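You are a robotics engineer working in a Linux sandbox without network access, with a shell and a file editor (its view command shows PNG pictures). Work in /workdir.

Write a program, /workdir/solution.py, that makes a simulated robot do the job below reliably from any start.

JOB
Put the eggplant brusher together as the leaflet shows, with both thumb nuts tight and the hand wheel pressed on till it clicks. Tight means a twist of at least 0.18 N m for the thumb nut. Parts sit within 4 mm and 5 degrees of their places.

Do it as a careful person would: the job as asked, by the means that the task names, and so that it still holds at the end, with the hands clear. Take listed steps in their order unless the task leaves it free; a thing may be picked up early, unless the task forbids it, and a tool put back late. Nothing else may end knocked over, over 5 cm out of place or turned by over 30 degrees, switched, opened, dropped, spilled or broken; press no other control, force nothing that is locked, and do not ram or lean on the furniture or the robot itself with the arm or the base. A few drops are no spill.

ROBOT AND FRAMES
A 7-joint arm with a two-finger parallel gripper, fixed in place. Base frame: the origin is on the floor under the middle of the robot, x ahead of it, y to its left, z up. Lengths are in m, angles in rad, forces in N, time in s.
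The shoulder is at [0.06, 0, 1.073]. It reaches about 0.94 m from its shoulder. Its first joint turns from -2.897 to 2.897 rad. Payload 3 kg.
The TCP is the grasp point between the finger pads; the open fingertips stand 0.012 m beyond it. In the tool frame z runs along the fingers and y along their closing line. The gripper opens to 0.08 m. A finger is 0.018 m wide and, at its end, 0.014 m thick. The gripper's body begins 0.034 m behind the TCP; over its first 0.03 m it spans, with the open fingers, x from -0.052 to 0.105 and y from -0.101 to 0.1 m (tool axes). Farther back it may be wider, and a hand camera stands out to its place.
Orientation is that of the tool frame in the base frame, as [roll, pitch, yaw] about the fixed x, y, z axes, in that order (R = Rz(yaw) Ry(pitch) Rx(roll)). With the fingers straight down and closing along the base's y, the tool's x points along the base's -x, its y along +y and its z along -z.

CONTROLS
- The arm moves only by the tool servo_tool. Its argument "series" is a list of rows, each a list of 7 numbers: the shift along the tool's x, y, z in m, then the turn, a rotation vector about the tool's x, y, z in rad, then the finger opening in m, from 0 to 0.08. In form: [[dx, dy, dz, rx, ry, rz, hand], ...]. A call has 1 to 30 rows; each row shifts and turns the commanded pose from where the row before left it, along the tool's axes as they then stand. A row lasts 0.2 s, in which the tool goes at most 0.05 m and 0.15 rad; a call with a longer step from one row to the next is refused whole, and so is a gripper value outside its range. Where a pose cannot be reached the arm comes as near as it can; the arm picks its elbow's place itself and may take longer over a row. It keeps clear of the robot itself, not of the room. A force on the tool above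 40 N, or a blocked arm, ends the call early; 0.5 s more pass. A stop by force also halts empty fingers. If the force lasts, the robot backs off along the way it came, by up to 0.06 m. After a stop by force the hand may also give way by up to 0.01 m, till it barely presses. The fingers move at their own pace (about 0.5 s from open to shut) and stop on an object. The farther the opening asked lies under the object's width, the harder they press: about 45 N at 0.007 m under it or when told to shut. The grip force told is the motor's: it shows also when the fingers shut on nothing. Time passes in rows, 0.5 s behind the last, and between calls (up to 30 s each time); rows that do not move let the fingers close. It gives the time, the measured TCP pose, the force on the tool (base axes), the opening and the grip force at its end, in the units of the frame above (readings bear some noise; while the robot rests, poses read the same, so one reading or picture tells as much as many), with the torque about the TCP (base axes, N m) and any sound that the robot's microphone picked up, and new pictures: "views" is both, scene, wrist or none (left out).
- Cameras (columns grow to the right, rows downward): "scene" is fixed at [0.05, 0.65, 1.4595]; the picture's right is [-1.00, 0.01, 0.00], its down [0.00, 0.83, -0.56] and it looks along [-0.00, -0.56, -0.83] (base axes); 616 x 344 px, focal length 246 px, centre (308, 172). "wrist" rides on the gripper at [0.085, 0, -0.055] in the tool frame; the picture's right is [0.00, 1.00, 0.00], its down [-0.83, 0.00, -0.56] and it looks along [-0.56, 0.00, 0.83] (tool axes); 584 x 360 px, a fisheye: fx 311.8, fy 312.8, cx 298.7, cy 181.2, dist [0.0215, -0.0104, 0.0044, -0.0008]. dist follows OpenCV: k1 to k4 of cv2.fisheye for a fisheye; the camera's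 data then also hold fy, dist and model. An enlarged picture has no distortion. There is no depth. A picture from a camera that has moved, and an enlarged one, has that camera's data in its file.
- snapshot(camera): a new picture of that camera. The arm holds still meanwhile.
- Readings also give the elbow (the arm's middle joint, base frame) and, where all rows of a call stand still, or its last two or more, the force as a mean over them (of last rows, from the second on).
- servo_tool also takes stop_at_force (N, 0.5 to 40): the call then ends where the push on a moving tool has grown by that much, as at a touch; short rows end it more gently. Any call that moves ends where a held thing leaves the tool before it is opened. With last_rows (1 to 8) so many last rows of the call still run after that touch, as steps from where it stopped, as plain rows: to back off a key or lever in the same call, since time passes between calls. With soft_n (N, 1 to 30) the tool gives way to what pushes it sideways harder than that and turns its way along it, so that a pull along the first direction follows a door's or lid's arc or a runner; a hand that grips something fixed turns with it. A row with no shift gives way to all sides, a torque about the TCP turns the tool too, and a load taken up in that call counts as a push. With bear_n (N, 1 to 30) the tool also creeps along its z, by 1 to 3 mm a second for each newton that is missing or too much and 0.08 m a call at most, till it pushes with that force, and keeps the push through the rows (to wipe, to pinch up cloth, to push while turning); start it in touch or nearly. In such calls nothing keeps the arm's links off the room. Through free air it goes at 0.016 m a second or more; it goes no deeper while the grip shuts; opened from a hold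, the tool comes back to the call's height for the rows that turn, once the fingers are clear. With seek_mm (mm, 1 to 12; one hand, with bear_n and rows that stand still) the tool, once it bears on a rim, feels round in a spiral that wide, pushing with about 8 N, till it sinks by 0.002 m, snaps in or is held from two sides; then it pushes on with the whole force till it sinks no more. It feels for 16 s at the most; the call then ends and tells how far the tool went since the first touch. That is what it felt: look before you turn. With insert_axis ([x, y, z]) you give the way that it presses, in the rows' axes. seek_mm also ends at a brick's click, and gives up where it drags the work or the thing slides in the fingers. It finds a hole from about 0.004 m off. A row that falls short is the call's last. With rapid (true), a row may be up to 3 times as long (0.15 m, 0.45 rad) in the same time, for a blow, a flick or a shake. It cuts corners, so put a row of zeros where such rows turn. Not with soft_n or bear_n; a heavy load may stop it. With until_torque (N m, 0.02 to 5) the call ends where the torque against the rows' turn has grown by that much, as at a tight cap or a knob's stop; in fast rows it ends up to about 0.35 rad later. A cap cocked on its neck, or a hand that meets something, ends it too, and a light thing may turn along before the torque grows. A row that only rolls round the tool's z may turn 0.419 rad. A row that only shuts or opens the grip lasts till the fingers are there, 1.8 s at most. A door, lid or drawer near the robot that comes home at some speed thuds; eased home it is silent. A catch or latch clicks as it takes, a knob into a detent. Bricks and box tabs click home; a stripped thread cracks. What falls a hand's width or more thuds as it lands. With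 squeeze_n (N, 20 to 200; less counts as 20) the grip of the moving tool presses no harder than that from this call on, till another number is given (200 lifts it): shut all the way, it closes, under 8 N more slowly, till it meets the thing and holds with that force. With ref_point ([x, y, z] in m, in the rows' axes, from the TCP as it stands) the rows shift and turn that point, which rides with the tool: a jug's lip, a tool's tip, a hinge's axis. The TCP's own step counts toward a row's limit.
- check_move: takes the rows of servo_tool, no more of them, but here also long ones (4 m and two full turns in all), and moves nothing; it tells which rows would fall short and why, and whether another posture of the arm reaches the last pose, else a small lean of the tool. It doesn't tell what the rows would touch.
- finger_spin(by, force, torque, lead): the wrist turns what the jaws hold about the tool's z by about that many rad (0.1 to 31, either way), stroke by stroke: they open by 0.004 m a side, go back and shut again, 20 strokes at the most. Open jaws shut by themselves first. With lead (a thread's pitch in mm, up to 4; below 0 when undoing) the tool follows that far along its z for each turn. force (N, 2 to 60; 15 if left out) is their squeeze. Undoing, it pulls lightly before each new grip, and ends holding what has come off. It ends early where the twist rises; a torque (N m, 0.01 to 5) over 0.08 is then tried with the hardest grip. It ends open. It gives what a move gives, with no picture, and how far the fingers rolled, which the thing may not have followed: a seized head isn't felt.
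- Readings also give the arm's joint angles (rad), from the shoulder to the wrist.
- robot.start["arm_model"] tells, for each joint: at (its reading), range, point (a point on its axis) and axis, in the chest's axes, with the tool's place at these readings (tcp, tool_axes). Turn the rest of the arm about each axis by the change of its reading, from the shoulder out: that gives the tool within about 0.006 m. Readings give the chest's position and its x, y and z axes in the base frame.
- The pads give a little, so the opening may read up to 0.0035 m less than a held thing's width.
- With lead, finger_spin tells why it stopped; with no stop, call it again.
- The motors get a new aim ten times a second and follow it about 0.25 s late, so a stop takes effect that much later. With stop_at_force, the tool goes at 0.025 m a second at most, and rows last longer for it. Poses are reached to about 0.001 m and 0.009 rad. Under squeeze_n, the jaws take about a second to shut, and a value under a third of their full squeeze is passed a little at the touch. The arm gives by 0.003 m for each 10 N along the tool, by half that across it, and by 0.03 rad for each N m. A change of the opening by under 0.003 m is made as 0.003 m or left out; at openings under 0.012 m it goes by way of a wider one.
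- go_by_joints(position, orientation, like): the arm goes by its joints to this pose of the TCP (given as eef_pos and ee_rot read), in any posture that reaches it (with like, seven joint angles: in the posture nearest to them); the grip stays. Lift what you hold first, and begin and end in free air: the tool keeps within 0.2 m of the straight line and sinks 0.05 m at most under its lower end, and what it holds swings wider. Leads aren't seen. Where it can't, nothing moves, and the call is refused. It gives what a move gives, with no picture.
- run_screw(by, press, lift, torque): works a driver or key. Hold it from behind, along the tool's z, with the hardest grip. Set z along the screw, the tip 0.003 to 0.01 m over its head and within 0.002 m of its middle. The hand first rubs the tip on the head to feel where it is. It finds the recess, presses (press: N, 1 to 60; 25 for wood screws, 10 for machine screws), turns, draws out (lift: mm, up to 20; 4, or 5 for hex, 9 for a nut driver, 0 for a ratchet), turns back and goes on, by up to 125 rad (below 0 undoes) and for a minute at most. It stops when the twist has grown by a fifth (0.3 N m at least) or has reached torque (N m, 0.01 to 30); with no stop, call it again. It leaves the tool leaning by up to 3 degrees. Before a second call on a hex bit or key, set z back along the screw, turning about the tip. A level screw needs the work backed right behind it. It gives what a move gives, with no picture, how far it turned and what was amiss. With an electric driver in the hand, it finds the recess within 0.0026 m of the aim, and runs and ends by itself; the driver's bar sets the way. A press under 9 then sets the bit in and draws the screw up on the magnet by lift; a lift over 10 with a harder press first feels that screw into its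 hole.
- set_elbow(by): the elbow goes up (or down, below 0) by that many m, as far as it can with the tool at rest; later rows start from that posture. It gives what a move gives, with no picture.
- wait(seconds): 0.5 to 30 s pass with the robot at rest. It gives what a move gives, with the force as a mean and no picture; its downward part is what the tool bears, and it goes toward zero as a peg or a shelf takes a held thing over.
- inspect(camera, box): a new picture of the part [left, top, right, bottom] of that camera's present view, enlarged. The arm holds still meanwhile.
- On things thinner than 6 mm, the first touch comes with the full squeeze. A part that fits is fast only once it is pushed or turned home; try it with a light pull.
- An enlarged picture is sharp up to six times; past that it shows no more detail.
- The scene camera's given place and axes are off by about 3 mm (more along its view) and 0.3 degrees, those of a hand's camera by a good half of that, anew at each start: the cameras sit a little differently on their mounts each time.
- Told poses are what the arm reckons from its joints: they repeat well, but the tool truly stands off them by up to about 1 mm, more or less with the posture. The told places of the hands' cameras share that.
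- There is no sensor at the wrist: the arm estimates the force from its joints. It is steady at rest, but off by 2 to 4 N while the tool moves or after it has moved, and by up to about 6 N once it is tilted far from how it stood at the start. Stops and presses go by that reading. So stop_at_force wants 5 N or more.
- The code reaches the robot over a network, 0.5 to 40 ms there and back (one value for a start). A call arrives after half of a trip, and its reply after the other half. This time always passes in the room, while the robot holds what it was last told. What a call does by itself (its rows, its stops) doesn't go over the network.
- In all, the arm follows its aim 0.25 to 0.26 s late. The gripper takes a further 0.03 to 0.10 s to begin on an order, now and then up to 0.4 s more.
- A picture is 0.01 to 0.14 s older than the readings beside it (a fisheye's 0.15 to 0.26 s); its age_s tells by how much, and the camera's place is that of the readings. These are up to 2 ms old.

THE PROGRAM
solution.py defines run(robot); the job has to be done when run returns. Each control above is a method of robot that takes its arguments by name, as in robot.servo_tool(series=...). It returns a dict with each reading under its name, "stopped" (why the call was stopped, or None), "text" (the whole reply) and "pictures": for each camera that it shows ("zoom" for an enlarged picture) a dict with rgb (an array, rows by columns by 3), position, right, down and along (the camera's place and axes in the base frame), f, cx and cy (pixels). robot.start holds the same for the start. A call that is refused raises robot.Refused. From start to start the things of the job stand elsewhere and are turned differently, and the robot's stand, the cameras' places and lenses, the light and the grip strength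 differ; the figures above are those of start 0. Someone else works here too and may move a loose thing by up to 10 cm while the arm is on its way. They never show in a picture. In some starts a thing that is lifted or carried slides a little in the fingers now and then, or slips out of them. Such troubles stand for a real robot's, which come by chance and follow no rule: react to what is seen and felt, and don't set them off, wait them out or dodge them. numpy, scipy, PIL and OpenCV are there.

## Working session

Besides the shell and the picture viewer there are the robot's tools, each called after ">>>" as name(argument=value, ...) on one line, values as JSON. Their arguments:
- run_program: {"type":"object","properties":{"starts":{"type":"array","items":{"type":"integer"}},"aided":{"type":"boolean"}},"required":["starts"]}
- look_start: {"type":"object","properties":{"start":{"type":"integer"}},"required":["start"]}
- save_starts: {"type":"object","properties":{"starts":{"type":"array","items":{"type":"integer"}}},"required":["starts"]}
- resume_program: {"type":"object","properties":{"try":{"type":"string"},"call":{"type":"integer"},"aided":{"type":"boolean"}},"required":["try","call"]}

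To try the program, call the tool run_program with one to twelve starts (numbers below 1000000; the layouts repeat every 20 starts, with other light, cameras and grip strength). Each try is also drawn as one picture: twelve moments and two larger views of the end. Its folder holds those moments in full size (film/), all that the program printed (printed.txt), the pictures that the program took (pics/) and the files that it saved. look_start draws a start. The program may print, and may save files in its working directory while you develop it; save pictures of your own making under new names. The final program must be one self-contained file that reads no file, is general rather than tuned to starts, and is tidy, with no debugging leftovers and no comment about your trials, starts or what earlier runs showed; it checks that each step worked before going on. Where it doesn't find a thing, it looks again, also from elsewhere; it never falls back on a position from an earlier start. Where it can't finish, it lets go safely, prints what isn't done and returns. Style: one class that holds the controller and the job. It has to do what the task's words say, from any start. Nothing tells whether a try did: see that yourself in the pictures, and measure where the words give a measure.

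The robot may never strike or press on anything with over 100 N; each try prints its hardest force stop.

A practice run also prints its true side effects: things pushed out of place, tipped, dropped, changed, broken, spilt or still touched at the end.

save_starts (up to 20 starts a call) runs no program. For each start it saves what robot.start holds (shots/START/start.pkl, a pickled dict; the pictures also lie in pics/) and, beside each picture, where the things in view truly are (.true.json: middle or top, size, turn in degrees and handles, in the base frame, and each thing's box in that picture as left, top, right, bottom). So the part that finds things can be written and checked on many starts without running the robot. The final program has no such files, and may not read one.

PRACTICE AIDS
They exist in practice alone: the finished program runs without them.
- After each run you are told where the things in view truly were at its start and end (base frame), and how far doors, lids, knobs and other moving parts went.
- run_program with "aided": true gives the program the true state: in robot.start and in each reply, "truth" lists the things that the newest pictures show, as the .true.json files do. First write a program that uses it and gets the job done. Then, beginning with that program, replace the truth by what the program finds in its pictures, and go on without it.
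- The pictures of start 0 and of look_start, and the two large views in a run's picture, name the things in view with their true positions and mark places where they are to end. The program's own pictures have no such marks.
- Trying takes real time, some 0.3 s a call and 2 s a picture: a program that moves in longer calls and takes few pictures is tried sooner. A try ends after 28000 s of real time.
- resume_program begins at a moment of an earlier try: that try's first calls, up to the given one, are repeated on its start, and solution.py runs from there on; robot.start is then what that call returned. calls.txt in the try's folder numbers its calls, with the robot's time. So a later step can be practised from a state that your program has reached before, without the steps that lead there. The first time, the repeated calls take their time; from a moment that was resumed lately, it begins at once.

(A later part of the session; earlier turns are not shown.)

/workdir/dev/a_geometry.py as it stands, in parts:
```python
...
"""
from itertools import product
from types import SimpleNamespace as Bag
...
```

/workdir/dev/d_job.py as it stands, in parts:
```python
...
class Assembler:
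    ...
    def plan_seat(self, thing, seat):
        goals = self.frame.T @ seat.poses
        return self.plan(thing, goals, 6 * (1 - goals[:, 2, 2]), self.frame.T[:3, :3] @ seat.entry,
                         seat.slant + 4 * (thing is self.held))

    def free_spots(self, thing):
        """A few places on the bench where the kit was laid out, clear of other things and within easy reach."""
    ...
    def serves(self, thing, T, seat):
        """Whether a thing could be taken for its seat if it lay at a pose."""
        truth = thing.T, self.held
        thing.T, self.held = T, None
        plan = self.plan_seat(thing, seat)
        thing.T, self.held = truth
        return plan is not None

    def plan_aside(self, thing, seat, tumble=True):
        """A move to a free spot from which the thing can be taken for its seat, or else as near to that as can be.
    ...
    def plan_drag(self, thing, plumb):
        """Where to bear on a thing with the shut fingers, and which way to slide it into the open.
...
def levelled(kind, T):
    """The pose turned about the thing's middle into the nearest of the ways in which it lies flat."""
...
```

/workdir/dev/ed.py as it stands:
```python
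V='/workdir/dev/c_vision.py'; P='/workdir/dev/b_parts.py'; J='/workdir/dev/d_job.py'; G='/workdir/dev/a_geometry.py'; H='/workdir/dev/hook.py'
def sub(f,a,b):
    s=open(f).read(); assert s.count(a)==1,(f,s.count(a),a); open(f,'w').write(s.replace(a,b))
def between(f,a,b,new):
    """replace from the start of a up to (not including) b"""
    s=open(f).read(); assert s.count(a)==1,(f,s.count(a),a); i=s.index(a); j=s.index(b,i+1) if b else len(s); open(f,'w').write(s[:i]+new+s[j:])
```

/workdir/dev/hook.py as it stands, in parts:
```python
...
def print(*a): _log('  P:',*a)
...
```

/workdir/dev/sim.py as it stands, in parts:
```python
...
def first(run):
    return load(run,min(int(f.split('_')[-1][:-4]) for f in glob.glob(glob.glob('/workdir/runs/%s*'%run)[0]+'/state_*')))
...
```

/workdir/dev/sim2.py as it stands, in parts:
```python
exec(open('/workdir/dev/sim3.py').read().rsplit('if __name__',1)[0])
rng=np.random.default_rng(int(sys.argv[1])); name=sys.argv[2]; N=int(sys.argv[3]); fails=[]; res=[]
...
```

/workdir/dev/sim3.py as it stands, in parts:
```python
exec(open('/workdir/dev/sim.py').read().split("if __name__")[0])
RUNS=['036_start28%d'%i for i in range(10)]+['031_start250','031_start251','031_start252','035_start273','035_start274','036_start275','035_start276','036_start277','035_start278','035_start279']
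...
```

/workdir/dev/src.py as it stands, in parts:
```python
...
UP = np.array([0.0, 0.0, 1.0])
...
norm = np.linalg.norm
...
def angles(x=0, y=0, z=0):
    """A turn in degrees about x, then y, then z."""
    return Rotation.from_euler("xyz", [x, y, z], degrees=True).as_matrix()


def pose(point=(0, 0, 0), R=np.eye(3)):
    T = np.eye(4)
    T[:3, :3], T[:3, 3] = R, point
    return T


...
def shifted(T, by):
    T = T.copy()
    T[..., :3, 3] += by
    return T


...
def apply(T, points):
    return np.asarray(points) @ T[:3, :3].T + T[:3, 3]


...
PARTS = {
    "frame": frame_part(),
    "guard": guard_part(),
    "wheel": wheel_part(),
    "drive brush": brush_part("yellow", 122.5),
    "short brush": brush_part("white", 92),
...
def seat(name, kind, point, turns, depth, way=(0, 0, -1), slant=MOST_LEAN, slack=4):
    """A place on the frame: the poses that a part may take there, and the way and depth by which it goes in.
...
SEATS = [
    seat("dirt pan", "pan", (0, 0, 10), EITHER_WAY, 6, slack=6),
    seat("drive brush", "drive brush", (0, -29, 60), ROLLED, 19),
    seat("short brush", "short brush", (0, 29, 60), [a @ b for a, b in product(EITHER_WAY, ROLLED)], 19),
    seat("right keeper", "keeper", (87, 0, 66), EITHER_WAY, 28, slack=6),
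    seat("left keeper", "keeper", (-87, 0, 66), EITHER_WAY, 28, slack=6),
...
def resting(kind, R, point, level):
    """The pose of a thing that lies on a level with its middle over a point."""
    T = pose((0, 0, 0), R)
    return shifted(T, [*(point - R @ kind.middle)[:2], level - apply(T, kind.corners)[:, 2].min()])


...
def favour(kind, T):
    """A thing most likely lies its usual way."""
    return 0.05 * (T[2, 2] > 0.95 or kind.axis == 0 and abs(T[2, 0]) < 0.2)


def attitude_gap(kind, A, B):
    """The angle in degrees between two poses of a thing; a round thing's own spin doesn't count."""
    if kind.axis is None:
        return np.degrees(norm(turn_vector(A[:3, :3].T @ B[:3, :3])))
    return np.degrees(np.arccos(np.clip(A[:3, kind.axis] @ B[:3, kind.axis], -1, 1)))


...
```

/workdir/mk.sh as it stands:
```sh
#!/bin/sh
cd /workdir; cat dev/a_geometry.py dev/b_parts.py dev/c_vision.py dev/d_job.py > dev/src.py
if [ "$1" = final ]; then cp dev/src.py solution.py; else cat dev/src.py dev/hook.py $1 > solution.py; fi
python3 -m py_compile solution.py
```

```bash
cd /workdir && export OMP_NUM_THREADS=1 && sed -n 1,200p dev/b_parts.py
```

```text
# ---------------------------------------------------------------- the hand and the parts

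def fingers(opening):
    half = opening / MM / 2
    return [row for s in (1, -1) for row in ((-9, 9, s * half, s * (half + 14), -10, 12),
                                             (-10, 10, s * (half + 4), s * (half + 21), -20, -10),
                                             (-11, 11, s * (half + 8), s * (half + 27), -36, -20))]


def hand(opening):
    return blocks(fingers(opening) + [(-20, 20, -102, 102, -115, -35), (-53, -20, -17, 17, -90, -45),
                                      (20, 75, -7, 7, -105, -68), (72, 111, -16, 16, -92, -48),
                                      (-50, 50, -50, 50, -260, -95)])


def grips(width, points, headings, base=np.eye(3), back=0):
    """Grips on a part: at each (x, y, z, cost), closing along each heading, swung round the closing line.

    back: how far the TCP stays short of the point, along the fingers.
    """
    swings = [0, 8, -8] + [s * a for a in range(15, 180, 15) for s in (1, -1)] + [180]
    turns = [base @ angles(z=heading) @ angles(y=swing) @ DOWN for heading, swing in product(headings, swings)]
    return [(drawn(x, y, z, R) @ drawn(0, 0, -back), cost, width * MM) for (x, y, z, cost), R in product(points, turns)]


def part(colour, painted, bulk, spacing, steel=(), holes=(), rests=(np.eye(3),), yaws=180, axis=None, twin=None,
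         holds=(), crisp_from=-99, steady=0, fewest=1, sag=0, slide=0):
    """A kind of thing: its solids (painted in its colour, or bare steel), its blocks and its edge points.

    spacing, fewest: how far apart its edge points are, and how many the shortest edge has.
    rests: the ways it can lie, best first. axis: 0 or 2 if it is round about its x or z.
    twin: the turn that makes it look almost the same. holds: its grips.
    crisp_from: the height under which its edges are too rounded to measure by.
    steady: from how many degrees of tilt it falls back onto its rest.
    sag, slide: how far it may hang over sideways in the fingers (degrees), and slide along its y (mm).
    """
    solids = list(painted) + list(steel)
    samples, bare = [], []
    for owner, edges in [(s, s.edges) for s in solids] + [(None, h) for h in holes]:
        for a, b, first, second in edges:
            n = max(fewest, int(norm(b - a) / (spacing * MM)))
            points = a + (np.arange(n)[:, None] + 0.5) / n * (b - a)
            points = points[points[:, 2] > crisp_from * MM]
            for other in solids:
                if owner is not None and other is not owner:
                    points = points[(other.offsets - points @ other.normals.T).min(1) < -0.4 * MM]
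            samples += [(p, unit(b - a), first, second) for p in points]
            bare += [any(owner is s for s in steel)] * len(points)
    points, tangents, first, second = np.array(samples).transpose(1, 0, 2)
    corners = np.vstack([s.corners for s in solids])
    low, high = corners.min(0), corners.max(0)
    return Bag(colour=colour, colours={colour}, solids=solids, painted=painted, blocks=blocks(bulk), corners=corners,
               middle=(low + high) / 2, size=(high - low).max(), height=(high - low)[2],
               rests=rests, steady=steady, yaws=yaws, axis=axis, twin=twin, sag=sag, slide=slide, points=points,
               tangents=tangents, bare=np.array(bare), first=first, second=second, sharp=(first * second).sum(1) < 0.7,
               grips=np.array([g[0] for g in holds]), costs=np.array([g[1] for g in holds], float),
               widths=np.array([g[2] for g in holds]))


def joined(kind, other, at):
    """How a kind of thing looks with another one seated on it."""
    def placed(solids):
        return [Bag(corners=apply(at, s.corners), normals=s.normals @ R.T, offsets=s.offsets + s.normals @ R.T @ at[:3, 3])
                for s in solids]

    R = at[:3, :3]
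    whole = Bag(**vars(kind))
    whole.colours = kind.colours | other.colours
    whole.solids, whole.painted = kind.solids + placed(other.solids), kind.painted + placed(other.painted)
    added = dict(points=apply(at, other.points), tangents=other.tangents @ R.T, first=other.first @ R.T,
                 second=other.second @ R.T, sharp=other.sharp, bare=np.ones_like(other.bare))
    for name, rows in added.items():
        setattr(whole, name, np.concatenate([getattr(kind, name), rows]))
    return whole


def frame_part():
    solids, bulk = [box(-96, 96, -70, 70, 0, 10)], [(-96, 96, -70, 70, 0, 10)]
    for s in (1, -1):
        solids += [box(s * 78, s * 96, -70, 55.5, 10, 55), box(s * 78, s * 96, 55.5, 70, 10, 30),
                   box(s * 84, s * 96, 55.5, 64.5, 30, 74), box(s * 78, s * 96, 64.5, 70, 30, 74)]
        solids += [box(s * 78, s * 96, a, b, 55, 74) for a, b in ((-70, -35.7), (-22.3, 22.3), (35.7, 55.5))]
        solids += [box(s * 93, s * 96, y - 6.7, y + 6.7, 55, 74) for y in (-29, 29) if (s, y) != (1, -29)]
        bulk += [(s * 78, s * 96, -70, 55.5, 0, 74), (s * 84, s * 96, 55.5, 70, 0, 74), (s * 78, s * 84, 64.5, 70, 0, 74),
                 (s * 84, s * 90, -3, 3, 74, 102), (-50, 50, s * 46, s * 50, 10, 14)]
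    studs = [cylinder(3, 74, 102, centre=(x, 0), sides=12) for x in (87, -87)]
    holds = grips(18, [(x, y, 70, 0) for x in (87, -87) for y in (-59, 0, 61)], (90, 270))
    return part("green", solids, bulk, 3, steel=studs, twin=pose(R=angles(z=180)), crisp_from=1, holds=holds)


def pan_part():
    outline = [(70, -41), (70, 41), (66.5, 44.5), (-66.5, 44.5), (-70, 41), (-70, -41), (-66.5, -44.5), (66.5, -44.5)]
    bulk = [(-70.5, 70.5, -44.5, 44.5, 0, 1)]
    holds = []
    for s in (1, -1):
        bulk += [(-70.5, 70.5, s * 43.5, s * 44.5, 0, 22), (s * 69.5, s * 70.5, -44.5, 44.5, 0, 22)]
        holds += grips(3, [(x, s * 44, z, abs(x) / 2 + 3 * (z - 17)) for x in (0, 15, -15, 30, -30, 45, -45)
                           for z in (17, 20)], (0, 180))
        holds += grips(3, [(s * 70, y, 19, 25 + abs(y) / 2) for y in (0, 20, -20)], (90, 270))
    return part("white", [prism(outline, 0, 22)], bulk, 2, holds=holds, crisp_from=21.5, sag=5)


def brush_part(colour, end):
    driven = end > 107
    steel = [cylinder(5, -92, end, ALONG_X, sides=16)] + [cylinder(8, 97.5, 107.5, ALONG_X, sides=16)] * driven
    bulk = [(-72, 72, -y, y, -z, z) for y, z in ((20.7, 6), (18.5, 12), (12, 18.5), (6, 20.7))]
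    points = [(x, 0, z, abs(x) / 2 + z - 3) for x in (0, 15, -15, 30, -30, 45, -45) for z in (3, 6)]
    holds = [g for roll in (0, 10, -10, 20, -20, 30, -30) for g in grips(
        41, [(*angles(x=roll) @ p[:3], p[3]) for p in points], (0, 180), base=angles(x=roll))]
    return part(colour, [cylinder(20.7, -72, 72, ALONG_X)], bulk + [(-92, end, -5, 5, -5, 5)], 3, steel=steel,
                axis=0, twin=pose(R=angles(z=180)) if driven else None, holds=holds)


def keeper_part():
    bulk = [(-9, 9, -45, 45, 8, 20), (-5, 5, 24.2, 33.8, 0, 8), (-5, 5, -33.8, -24.2, 0, 8)]
    along = (0, 6, -6, 14, -14, 22, -22, 30, -30, 38, -38)
    holds = grips(18, [(0, y, z, abs(y) + 2 * abs(z - 20.5)) for y in along for z in (10, 16, 20.5)], (90, 270))
    holds += grips(18, [(0, y, 4, 20 + abs(y)) for y in along[:7]], (90, 270))
    holds += grips(12, [(x, y, 14, 20) for x in (8, -8) for y in (0, 10, -10)], (0, 180), base=angles(x=90))
    return part("dark", [box(*row) for row in bulk], bulk, 1.5, yaws=360, holes=[hole(4, 20, 1), hole(4, 8, -1)],
                rests=(np.eye(3), angles(x=90), angles(y=90), angles(y=180)),
                twin=drawn(0, 0, 28, angles(y=180)), holds=holds, slide=47)


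def nut_part():
    bulk = [(-13.3, 13.3, -6, 6, 4, 16), (-6, 6, -13.3, 13.3, 4, 16), (-10, 10, -10, 10, 4, 16), (-7, 7, -7, 7, 0, 4)]
    holds = [g for z, back, cost in ((10, 6, 0), (10, 9, 8), (5, 9, 20))
             for g in grips(26.5, [(0, 0, z, cost)], range(0, 360, 10), back=back)]
    return part("brass", [cylinder(13.2, 4, 16), cylinder(8, 0, 4)], bulk, 1.5, yaws=360, axis=2, holds=holds,
                rests=(np.eye(3), angles(y=90), angles(y=180), angles(y=45)),
                steady=15, holes=[hole(3.3, 16, 1), hole(3.3, 0, -1)], twin=drawn(0, 0, 20, angles(y=180)))


def wheel_part():
    bulk = [(0, 19, -y, y, -z, z) for y, z in ((27, 9), (23.5, 16), (16, 23.5), (9, 27))]
    holds = [g for roll, (x, back, cost) in product(range(0, 360, 15), ((9, 2, 0), (13, 2, 5), (5, 2, 5), (13, 6, 15), (5, 6, 15)))
             for g in grips(53.5, [(x, 0, 0, cost)], (0, 180), angles(x=roll), back)]
    return part("red", [cylinder(26.8, 0, 16, ALONG_X, sides=32), cylinder(24, 16, 19, ALONG_X, sides=32)], bulk, 2,
                rests=(np.eye(3), angles(y=-90), angles(y=90)), yaws=360, holes=[hole(5.1, 0, -1, ALONG_X)],
                axis=0, twin=drawn(19, 0, 0, angles(z=180)), holds=holds, steady=8)


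def guard_part():
    bulk = [(-83, 83, -2.5, 2.5, 0, 85)]
    holds = [g for side, heading in ((-1, 0), (1, 180)) for g in grips(  # off its middle, the camera sees one end whole
        5, [(side * x, 0, z, abs(x - 35) / 2 + z - 72) for x in range(-65, 66, 20) for z in (72, 79)], [heading])]
    return part("orange", [box(-82.6, 82.6, -2.45, 2.45, 0.3, 84.7)], bulk, 4, fewest=20,
                rests=(np.eye(3), angles(x=90)), holds=holds)


def plain_part(colour, bulk):
    return part(colour, [box(*bulk[0])], bulk, 5)


ALONG_X = np.array([[0.0, 0, 1], [1, 0, 0], [0, 1, 0]])
PARTS = {
    "frame": frame_part(),
    "guard": guard_part(),
    "wheel": wheel_part(),
    "drive brush": brush_part("yellow", 122.5),
    "short brush": brush_part("white", 92),
    "pan": pan_part(),
    "keeper": keeper_part(),
    "nut": nut_part(),
    "board": plain_part("wood", [(-165, 165, -47, 47, 0, 8), (-15, 95, 23, 39, 0, 24), (115, 145, -28, 20, 0, 18)]),
    "packet": plain_part("print", [(-26, 26, -40, 40, 0, 18)]),
}
WRIST = blocks([(-80, 80, -80, 80, -75, 75)])
LEAFLET = plain_part("any", [(-215, 215, 0, 6, 0, 315)])
ROLLER_REST = plain_part("wood", [(-75, 75, -58, 58, 0, 13)])


def seat(name, kind, point, turns, depth, way=(0, 0, -1), slant=MOST_LEAN, slack=4):
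    """A place on the frame: the poses that a part may take there, and the way and depth by which it goes in.

    slant: how far the fingers may be off plumb there. slack: how far short the hand may bring it.
    """
    return Bag(name=name, kind=PARTS[kind], poses=np.array([drawn(*point, R) for R in turns]),
               depth=depth * MM, way=np.array(way, float), entry=np.array(way) * -(depth + 8) * MM,
               slant=slant, slack=slack * MM)


EITHER_WAY = [angles(z=0), angles(z=180)]
ROLLED = [angles(x=a) for a in range(-40, 41, 10)]
ANY_HEADING = [angles(z=a) for a in range(0, 360, 30)]
SEATS = [
    seat("dirt pan", "pan", (0, 0, 10), EITHER_WAY, 6, slack=6),
    seat("drive brush", "drive brush", (0, -29, 60), ROLLED, 19),
    seat("short brush", "short brush", (0, 29, 60), [a @ b for a, b in product(EITHER_WAY, ROLLED)], 19),
    seat("right keeper", "keeper", (87, 0, 66), EITHER_WAY, 28, slack=6),
    seat("left keeper", "keeper", (-87, 0, 66), EITHER_WAY, 28, slack=6),
    seat("right thumb nut", "nut", (87, 0, 86), ANY_HEADING, 16, slant=4, slack=11),
    seat("left thumb nut", "nut", (-87, 0, 86), ANY_HEADING, 16, slant=4, slack=11),
    seat("hand wheel", "wheel", (107.5, -29, 60), [angles(x=a) for a in range(0, 360, 15)], 15, (-1, 0, 0), slack=10),
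    seat("splash guard", "guard", (0, 60, 30), EITHER_WAY, 44, slack=6),
]
KIT = ["frame", "guard", "board", "wheel", "drive brush", "short brush", "pan", "keeper", "keeper", "nut", "nut",
       "packet", "packet"]
```

```bash
cd /workdir && export OMP_NUM_THREADS=1 && cat > /tmp/y.py <<'E'
exec(open('/workdir/dev/sim3.py').read().rsplit('if __name__',1)[0])
for run in [r for r in RUNS if r[-3:] in ('289','278')]:
    a=first(run); seat=[s for s in SEATS if s.kind is PARTS['keeper']][0]
    for s in SEATS[:SEATS.index(seat)]:
        t=[t for t in a.things if t.kind is s.kind and not t.seat][0]; t.seat,t.home=s,max(s.poses,key=lambda T:T[2,2])
    ts=[t for t in a.things if t.kind is seat.kind]; t=ts[0]; ts[1].T=None
    sp=a.free_spots(t); print(run,[np.round(norm((s-a.shoulder)[:2]),2) for s in sp])
    for R in (angles(y=90),angles(y=180)):
        out=[]
        for yaw in range(0,360,30):
            t.T=resting(t.kind,angles(z=yaw)@R,sp[0],a.bench); p=a.plan_aside(t,seat,False); out.append(round(p.cost) if p else None)
        print(out,flush=True)
E
python3 /tmp/y.py
```

```text
036_start289 [np.float64(0.71), np.float64(0.66), np.float64(0.76)]
[251, 422, 420, 420, 422, 420, 420, None, 267, 420, 420, 420]
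[261, 461, 420, 420, 422, 422, 420, 278, 261, 420, 422, 315]
035_start278 [np.float64(0.65), np.float64(0.7), np.float64(0.74)]
[420, None, 422, 438, None, 423, 428, None, 251, 251, None, 422]
[420, None, 437, 434, None, 429, 420, None, 267, 267, None, 429]
```

```bash
cd /workdir && export OMP_NUM_THREADS=1 && python3 - <<'E'
exec(open('dev/ed.py').read())
between(J,"    def serves(self, thing, T, seat):","    def plan_drag(self, thing, plumb):",'''    def serves(self, thing, T, sequel):
        """Whether a planner would find a way on if a thing lay at a pose."""
        truth = thing.T, self.held
        thing.T, self.held = T, None
        plan = sequel()
        thing.T, self.held = truth
        return plan is not None

    def plan_aside(self, thing, seat, tumble=True):
        """A move to a free spot from which the thing can be taken for its seat, or else as near to that as can be.

        tumble: a thing that lies the right way up may be laid down in another way.
        """
        def turn_over():
            return self.plan_rest(thing, ways, 30 if kind.axis == 0 else 15, lambda: self.plan_seat(thing, seat))

        kind = thing.kind
        now = levelled(kind, self.tool @ self.hold.T if thing is self.held else thing.T)[:3, :3]
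        homes = seat.poses[:1] if kind.axis != 0 else seat.poses[::len(seat.poses) // 7 + 1]
        rests = kind.rests[:1] if favour(kind, now) and not tumble else kind.rests[:2]
        ways = [[R @ home[:3, :3] for home in homes] for R in rests]
        return turn_over() or self.plan_rest(thing, [[now]], 30, turn_over)

    def plan_rest(self, thing, ways, step, sequel):
        """A move that lays a thing on a free spot, in one of some groups of attitudes and facing any way.

        The first group is preferred, and in it a pose from which the sequel, a planner, finds a way on.
        """
        kind = thing.kind
        choices = [(150.0 * j + 8 * i, resting(kind, angles(z=yaw) @ R, spot, self.bench))
                   for i, spot in enumerate(self.free_spots(thing))
                   for j, group in enumerate(ways) for R in group for yaw in range(0, 360, step)]
        if not choices:
            return None
        costs, goals = map(np.array, zip(*choices))
        plans = [self.plan(thing, goals, costs, 0.02 * UP)]
        while plans[-1] and costs[plans[-1].index] < 150 and len(plans) <= 12:
            goal = plans[-1].goal
            if self.serves(thing, goal, sequel):
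                return plans[-1]
            costs[[norm((T - goal)[:3, 3]) < 0.02 and attitude_gap(kind, T, goal) < 5 for T in goals]] = np.inf
            plans.append(self.plan(thing, goals, costs, 0.02 * UP))
        if len(plans) > 1:
            return plans[len(thing.trail) % (len(plans) - 1)]
        if not kind.steady:
            return plans[0]
        plans += [self.plan(thing, goals, costs + 30, 0.02 * UP, tip=tip) for tip in (kind.steady, -kind.steady)]
        best = min(filter(None, plans), key=lambda plan: plan.cost, default=None)
        if best:
            best.goal = shifted(best.goal, (self.bench - apply(best.goal, kind.corners)[:, 2].min()) * UP)
        return best

''')
E
./mk.sh; (timeout 560 python3 dev/sim2.py 1 keeper 40 > /tmp/k1.txt &  timeout 560 python3 dev/sim2.py 2 keeper 40 > /tmp/k2.txt; wait); cat /tmp/k1.txt /tmp/k2.txt
```

```text
278 rest 4 [-144.   46.] yaw 158 r 0.64 drag35/-4 aside72 aside262 aside172 aside134 ok13
289 rest 2 [ 161. -124.] yaw -168 r 0.81 drag65/0 aside20 aside251 aside164 aside164 aside164 aside164 STUCK
keeper [ 0  9 17  6  6  0  1  0  1]
278 rest 2 [-149.   63.] yaw 20 r 0.65 aside85 aside67 aside248 aside164 ok89
289 rest 4 [-152. -165.] yaw 29 r 0.84 drag140/-0 aside20 aside271 aside172 aside164 aside164 aside164 STUCK
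287 rest 2 [126.  45.] yaw 128 r 0.74 shift[-35.  -5.]/-16 drag95/-18 aside20 aside248 ok96
keeper [ 0  9 15  5  8  2  0  0  1]
```

```bash
cd /workdir && export OMP_NUM_THREADS=1 && python3 - <<'E'
exec(open('dev/ed.py').read())
between(J,"    def serves(self, thing, T, sequel):","    def plan_drag(self, thing, plumb):",'''    def serves(self, thing, T, seat, better):
        """Whether a thing that lay at a pose could be taken for its seat, or be laid down in a better way."""
        truth = thing.T, self.held
        thing.T, self.held = T, None
        found = self.plan_seat(thing, seat) or any(next(self.plan_rests(thing, way), None) for way in better)
        thing.T, self.held = truth
        return bool(found)

    def plan_rests(self, thing, attitudes):
        """Moves that lay a thing on a free spot in one of some attitudes, facing various ways; the best first."""
        kind = thing.kind
        choices = list(product(enumerate(self.free_spots(thing)), attitudes, range(0, 360, 30 if kind.axis == 0 else 15)))
        goals = np.array([resting(kind, angles(z=yaw) @ R, spot, self.bench) for (_, spot), R, yaw in choices])
        costs = np.array([8.0 * i for (i, _), _, _ in choices])
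        for tip in {0: None, kind.steady: None, -kind.steady: None}:
            while np.isfinite(costs).any() and (plan := self.plan(thing, goals, costs, 0.02 * UP, tip=tip)):
                goal = goals[plan.index]
                plan.rest = goal
                plan.goal = shifted(plan.goal, (self.bench - apply(plan.goal, kind.corners)[:, 2].min()) * UP)
                yield plan
                costs[[norm((T - goal)[:3, 3]) < 0.02 and attitude_gap(kind, T, goal) < 20 for T in goals]] = np.inf

    def plan_aside(self, thing, seat, tumble=True):
        """A move to a free spot from which the thing can be taken for its seat, or else as near to that as can be.

        tumble: a thing that lies the right way up may be laid down in another way.
        """
        kind = thing.kind
        now = levelled(kind, self.tool @ self.hold.T if thing is self.held else thing.T)[:3, :3]
        homes = seat.poses[:1] if kind.axis != 0 else seat.poses[::len(seat.poses) // 7 + 1]
        rests = kind.rests[:1] if favour(kind, now) and not tumble else kind.rests[:2]
        ways = [[R @ home[:3, :3] for home in homes] for R in rests] + [[now]]
        for rank, way in enumerate(ways):
            plans = []
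            for plan in islice(self.plan_rests(thing, way), 12):
                plan.cost += 150 * rank
                if self.serves(thing, plan.rest, seat, ways[:rank]):
                    return plan
                plans.append(plan)
            if plans:
                return plans[len(thing.trail) % len(plans)]
        return None

''')
sub(G,"from itertools import product","from itertools import islice, product")
E
python3 --version; head -30 dev/a_geometry.py; grep -n "def resting" -A8 dev/*_*.py; grep -n "def attitude_gap" -A12 dev/*_*.py;  grep -n "def favour" -A8 dev/*_*.py
```

```text
Python 3.13.15
"""Assembles the eggplant brusher: pan, brushes, keepers, thumb nuts, hand wheel, splash guard.

Every thing is found by its colour and outline in the hand camera's pictures and then measured by
fitting its edges. Grips are chosen against a block model of the hand and of what stands around.
Drawings of the parts are in mm and degrees; all else is in m and rad.
"""
from itertools import islice, product
from types import SimpleNamespace as Bag

import cv2
import numpy as np
from scipy.spatial.transform import Rotation

MM = 1e-3
UP = np.array([0.0, 0.0, 1.0])
DOWN = np.diag([-1.0, 1.0, -1.0])  # the tool's axes with the fingers straight down
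MOST_LEAN = 62  # degrees by which the fingers may be off plumb
inv = np.linalg.inv
norm = np.linalg.norm


# ---------------------------------------------------------------- geometry

def turn(vector):
    return Rotation.from_rotvec(vector).as_matrix()


def turn_vector(R):
    return Rotation.from_matrix(R).as_rotvec()

dev/c_vision.py:163:def resting(kind, R, point, level):
dev/c_vision.py-164-    """The pose of a thing that lies on a level with its middle over a point."""
dev/c_vision.py-165-    T = pose((0, 0, 0), R)
dev/c_vision.py-166-    return shifted(T, [*(point - R @ kind.middle)[:2], level - apply(T, kind.corners)[:, 2].min()])
dev/c_vision.py-167-
dev/c_vision.py-168-
dev/c_vision.py-169-def best_overlap(m, kind, R, point, level, radius):
dev/c_vision.py-170-    """Slides the outline of a thing that lies turned by R over a view, round a point; the best (score, pose)."""
dev/c_vision.py-171-    T = resting(kind, R, point, level)
dev/c_vision.py:200:def attitude_gap(kind, A, B):
dev/c_vision.py-201-    """The angle in degrees between two poses of a thing; a round thing's own spin doesn't count."""
dev/c_vision.py-202-    if kind.axis is None:
dev/c_vision.py-203-        return np.degrees(norm(turn_vector(A[:3, :3].T @ B[:3, :3])))
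dev/c_vision.py-204-    return np.degrees(np.arccos(np.clip(A[:3, kind.axis] @ B[:3, kind.axis], -1, 1)))
dev/c_vision.py-205-
dev/c_vision.py-206-
dev/c_vision.py-207-def visible_edges(view, kind, T, around):
dev/c_vision.py-208-    eye = apply(inv(T), view.T[:3, 3])
dev/c_vision.py-209-    toward = unit(eye - kind.points)
dev/c_vision.py-210-    a, b = (toward * kind.first).sum(1), (toward * kind.second).sum(1)
dev/c_vision.py-211-    points = apply(T, kind.points)
dev/c_vision.py-212-    index = np.flatnonzero(np.where(kind.sharp, np.maximum(a, b) > 0.02, a * b < 0)
dev/c_vision.py:195:def favour(kind, T):
dev/c_vision.py-196-    """A thing most likely lies its usual way."""
dev/c_vision.py-197-    return 0.05 * (T[2, 2] > 0.95 or kind.axis == 0 and abs(T[2, 0]) < 0.2)
dev/c_vision.py-198-
dev/c_vision.py-199-
dev/c_vision.py-200-def attitude_gap(kind, A, B):
dev/c_vision.py-201-    """The angle in degrees between two poses of a thing; a round thing's own spin doesn't count."""
dev/c_vision.py-202-    if kind.axis is None:
dev/c_vision.py-203-        return np.degrees(norm(turn_vector(A[:3, :3].T @ B[:3, :3])))
```

```bash
cd /workdir && export OMP_NUM_THREADS=1 && python3 - <<'E'
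exec(open('dev/ed.py').read())
between(J,"    def plan_rests(self, thing, attitudes):","    def plan_aside(self, thing, seat, tumble=True):",'''    def plan_rests(self, thing, attitudes):
        """Poses on free spots, in some attitudes and facing any way, each with a move that lays a thing there."""
        kind = thing.kind
        yaws = range(0, 360, 30 if kind.axis == 0 else 15)
        choices = list(product(enumerate(self.free_spots(thing)), attitudes, yaws))
        goals = np.array([resting(kind, angles(z=yaw) @ R, spot, self.bench) for (_, spot), R, yaw in choices])
        costs = np.array([8.0 * i for (i, _), _, _ in choices])
        for tips in [[0]] + [[kind.steady, -kind.steady]] * bool(kind.steady):
            while np.isfinite(costs).any():
                plans = [self.plan(thing, goals, costs, 0.02 * UP, tip=tip) for tip in tips]
                plan = min(filter(None, plans), key=lambda plan: plan.cost, default=None)
                if not plan:
                    break
                plan.goal = shifted(plan.goal, (self.bench - apply(plan.goal, kind.corners)[:, 2].min()) * UP)
                goal = goals[plan.index]
                yield goal, plan
                costs[[norm((T - goal)[:3, 3]) < 0.02 and attitude_gap(kind, T, goal) < 20 for T in goals]] = np.inf

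''')
sub(J,"""            for plan in islice(self.plan_rests(thing, way), 12):
                plan.cost += 150 * rank
                if self.serves(thing, plan.rest, seat, ways[:rank]):""","""            for goal, plan in islice(self.plan_rests(thing, way), 12):
                plan.cost += 150 * rank
                if self.serves(thing, goal, seat, ways[:rank]):""")
E
./mk.sh; time (timeout 570 python3 dev/sim2.py 1 keeper 40 > /tmp/k1.txt &  timeout 570 python3 dev/sim2.py 2 keeper 40 > /tmp/k2.txt; wait); cat /tmp/k1.txt /tmp/k2.txt
```

```text
278 rest 4 [-144.   46.] yaw 158 r 0.64 drag35/-4 aside372 aside277 aside172 aside134 ok13
289 rest 2 [ 161. -124.] yaw -168 r 0.81 drag65/0 aside320 aside267 aside164 ok69
keeper [ 0  9 17  6  6  1  1]
278 rest 2 [-149.   63.] yaw 20 r 0.65 aside385 aside320 aside259 aside164 ok89
289 rest 4 [-152. -165.] yaw 29 r 0.84 drag140/-0 aside320 aside271 aside172 ok62
287 rest 2 [126.  45.] yaw 128 r 0.74 shift[-35.  -5.]/-16 drag95/-18 aside320 aside248 ok62
273 rest 3 [189. -18.] yaw 163 r 0.73 drag35/-4 aside320 aside248 aside60 ok6
keeper [ 0  9 15  6  6  4]
real	4m1.144s
user	7m33.945s
sys	0m12.769s
```

```bash
cd /workdir && export OMP_NUM_THREADS=1 && time ( (timeout 280 python3 dev/sim2.py 1 nut 40; timeout 280 python3 dev/sim2.py 1 wheel 20) > /tmp/k1.txt &  timeout 570 python3 dev/sim3.py 0 > /tmp/k2.txt; wait); cat /tmp/k1.txt; cut -c1-230 /tmp/k2.txt
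```

```text
289 rest 2 [-144.   46.] yaw -22 r 0.63 shift[ 14. -26.]/9 drag80/-10 aside328 aside320 aside233 aside69 ok0
281 rest 0 [137.  33.] yaw 56 r 0.82 STUCK
279 rest 1 [-3. 91.] yaw -91 r 0.72 shift[-36. -41.]/9 shift[-39. -10.]/9 aside171 aside94 ok0
274 rest 1 [-154.  -48.] yaw 46 r 0.77 shift[ 10. -25.]/-10 shift[-10. -15.]/-12 drag20/35 aside305 aside81 ok25
wheel [0 4 7 6 2 0 1]
0 0 r0.726 moved 0/0 []
0 1 r0.764 moved 32/13 ['splash guard(t0): shift[ -9. -31.]/13 ok1']
0 2 r0.580 moved 0/0 []
0 3 r0.731 moved 0/0 []
0 4 r0.747 moved 17/8 ['splash guard(t0): shift[ -3. -17.]/-8 ok0']
0 5 r0.686 moved 35/6 ['left keeper(t0): drag20/61 shift[33. 12.]/6 aside333 aside248 ok60']
0 6 r0.664 moved 0/0 []
0 7 r0.655 moved 0/0 []
0 8 r0.730 moved 0/0 []
0 9 r0.665 moved 0/0 []
0 10 r0.591 moved 0/0 []
0 11 r0.675 moved 20/0 ['left thumb nut(t0): shift[-16.  11.]/0 aside72 ok0']
0 12 r0.759 moved 0/0 []
0 13 r0.704 moved 0/0 []
0 14 r0.628 moved 0/0 []
0 15 r0.621 moved 0/0 []
0 16 r0.692 moved 0/0 []
0 17 r0.727 moved 0/0 []
0 18 r0.623 moved 0/0 []
0 19 r0.628 moved 0/0 []
real	7m59.918s
user	12m1.184s
sys	0m11.760s
```

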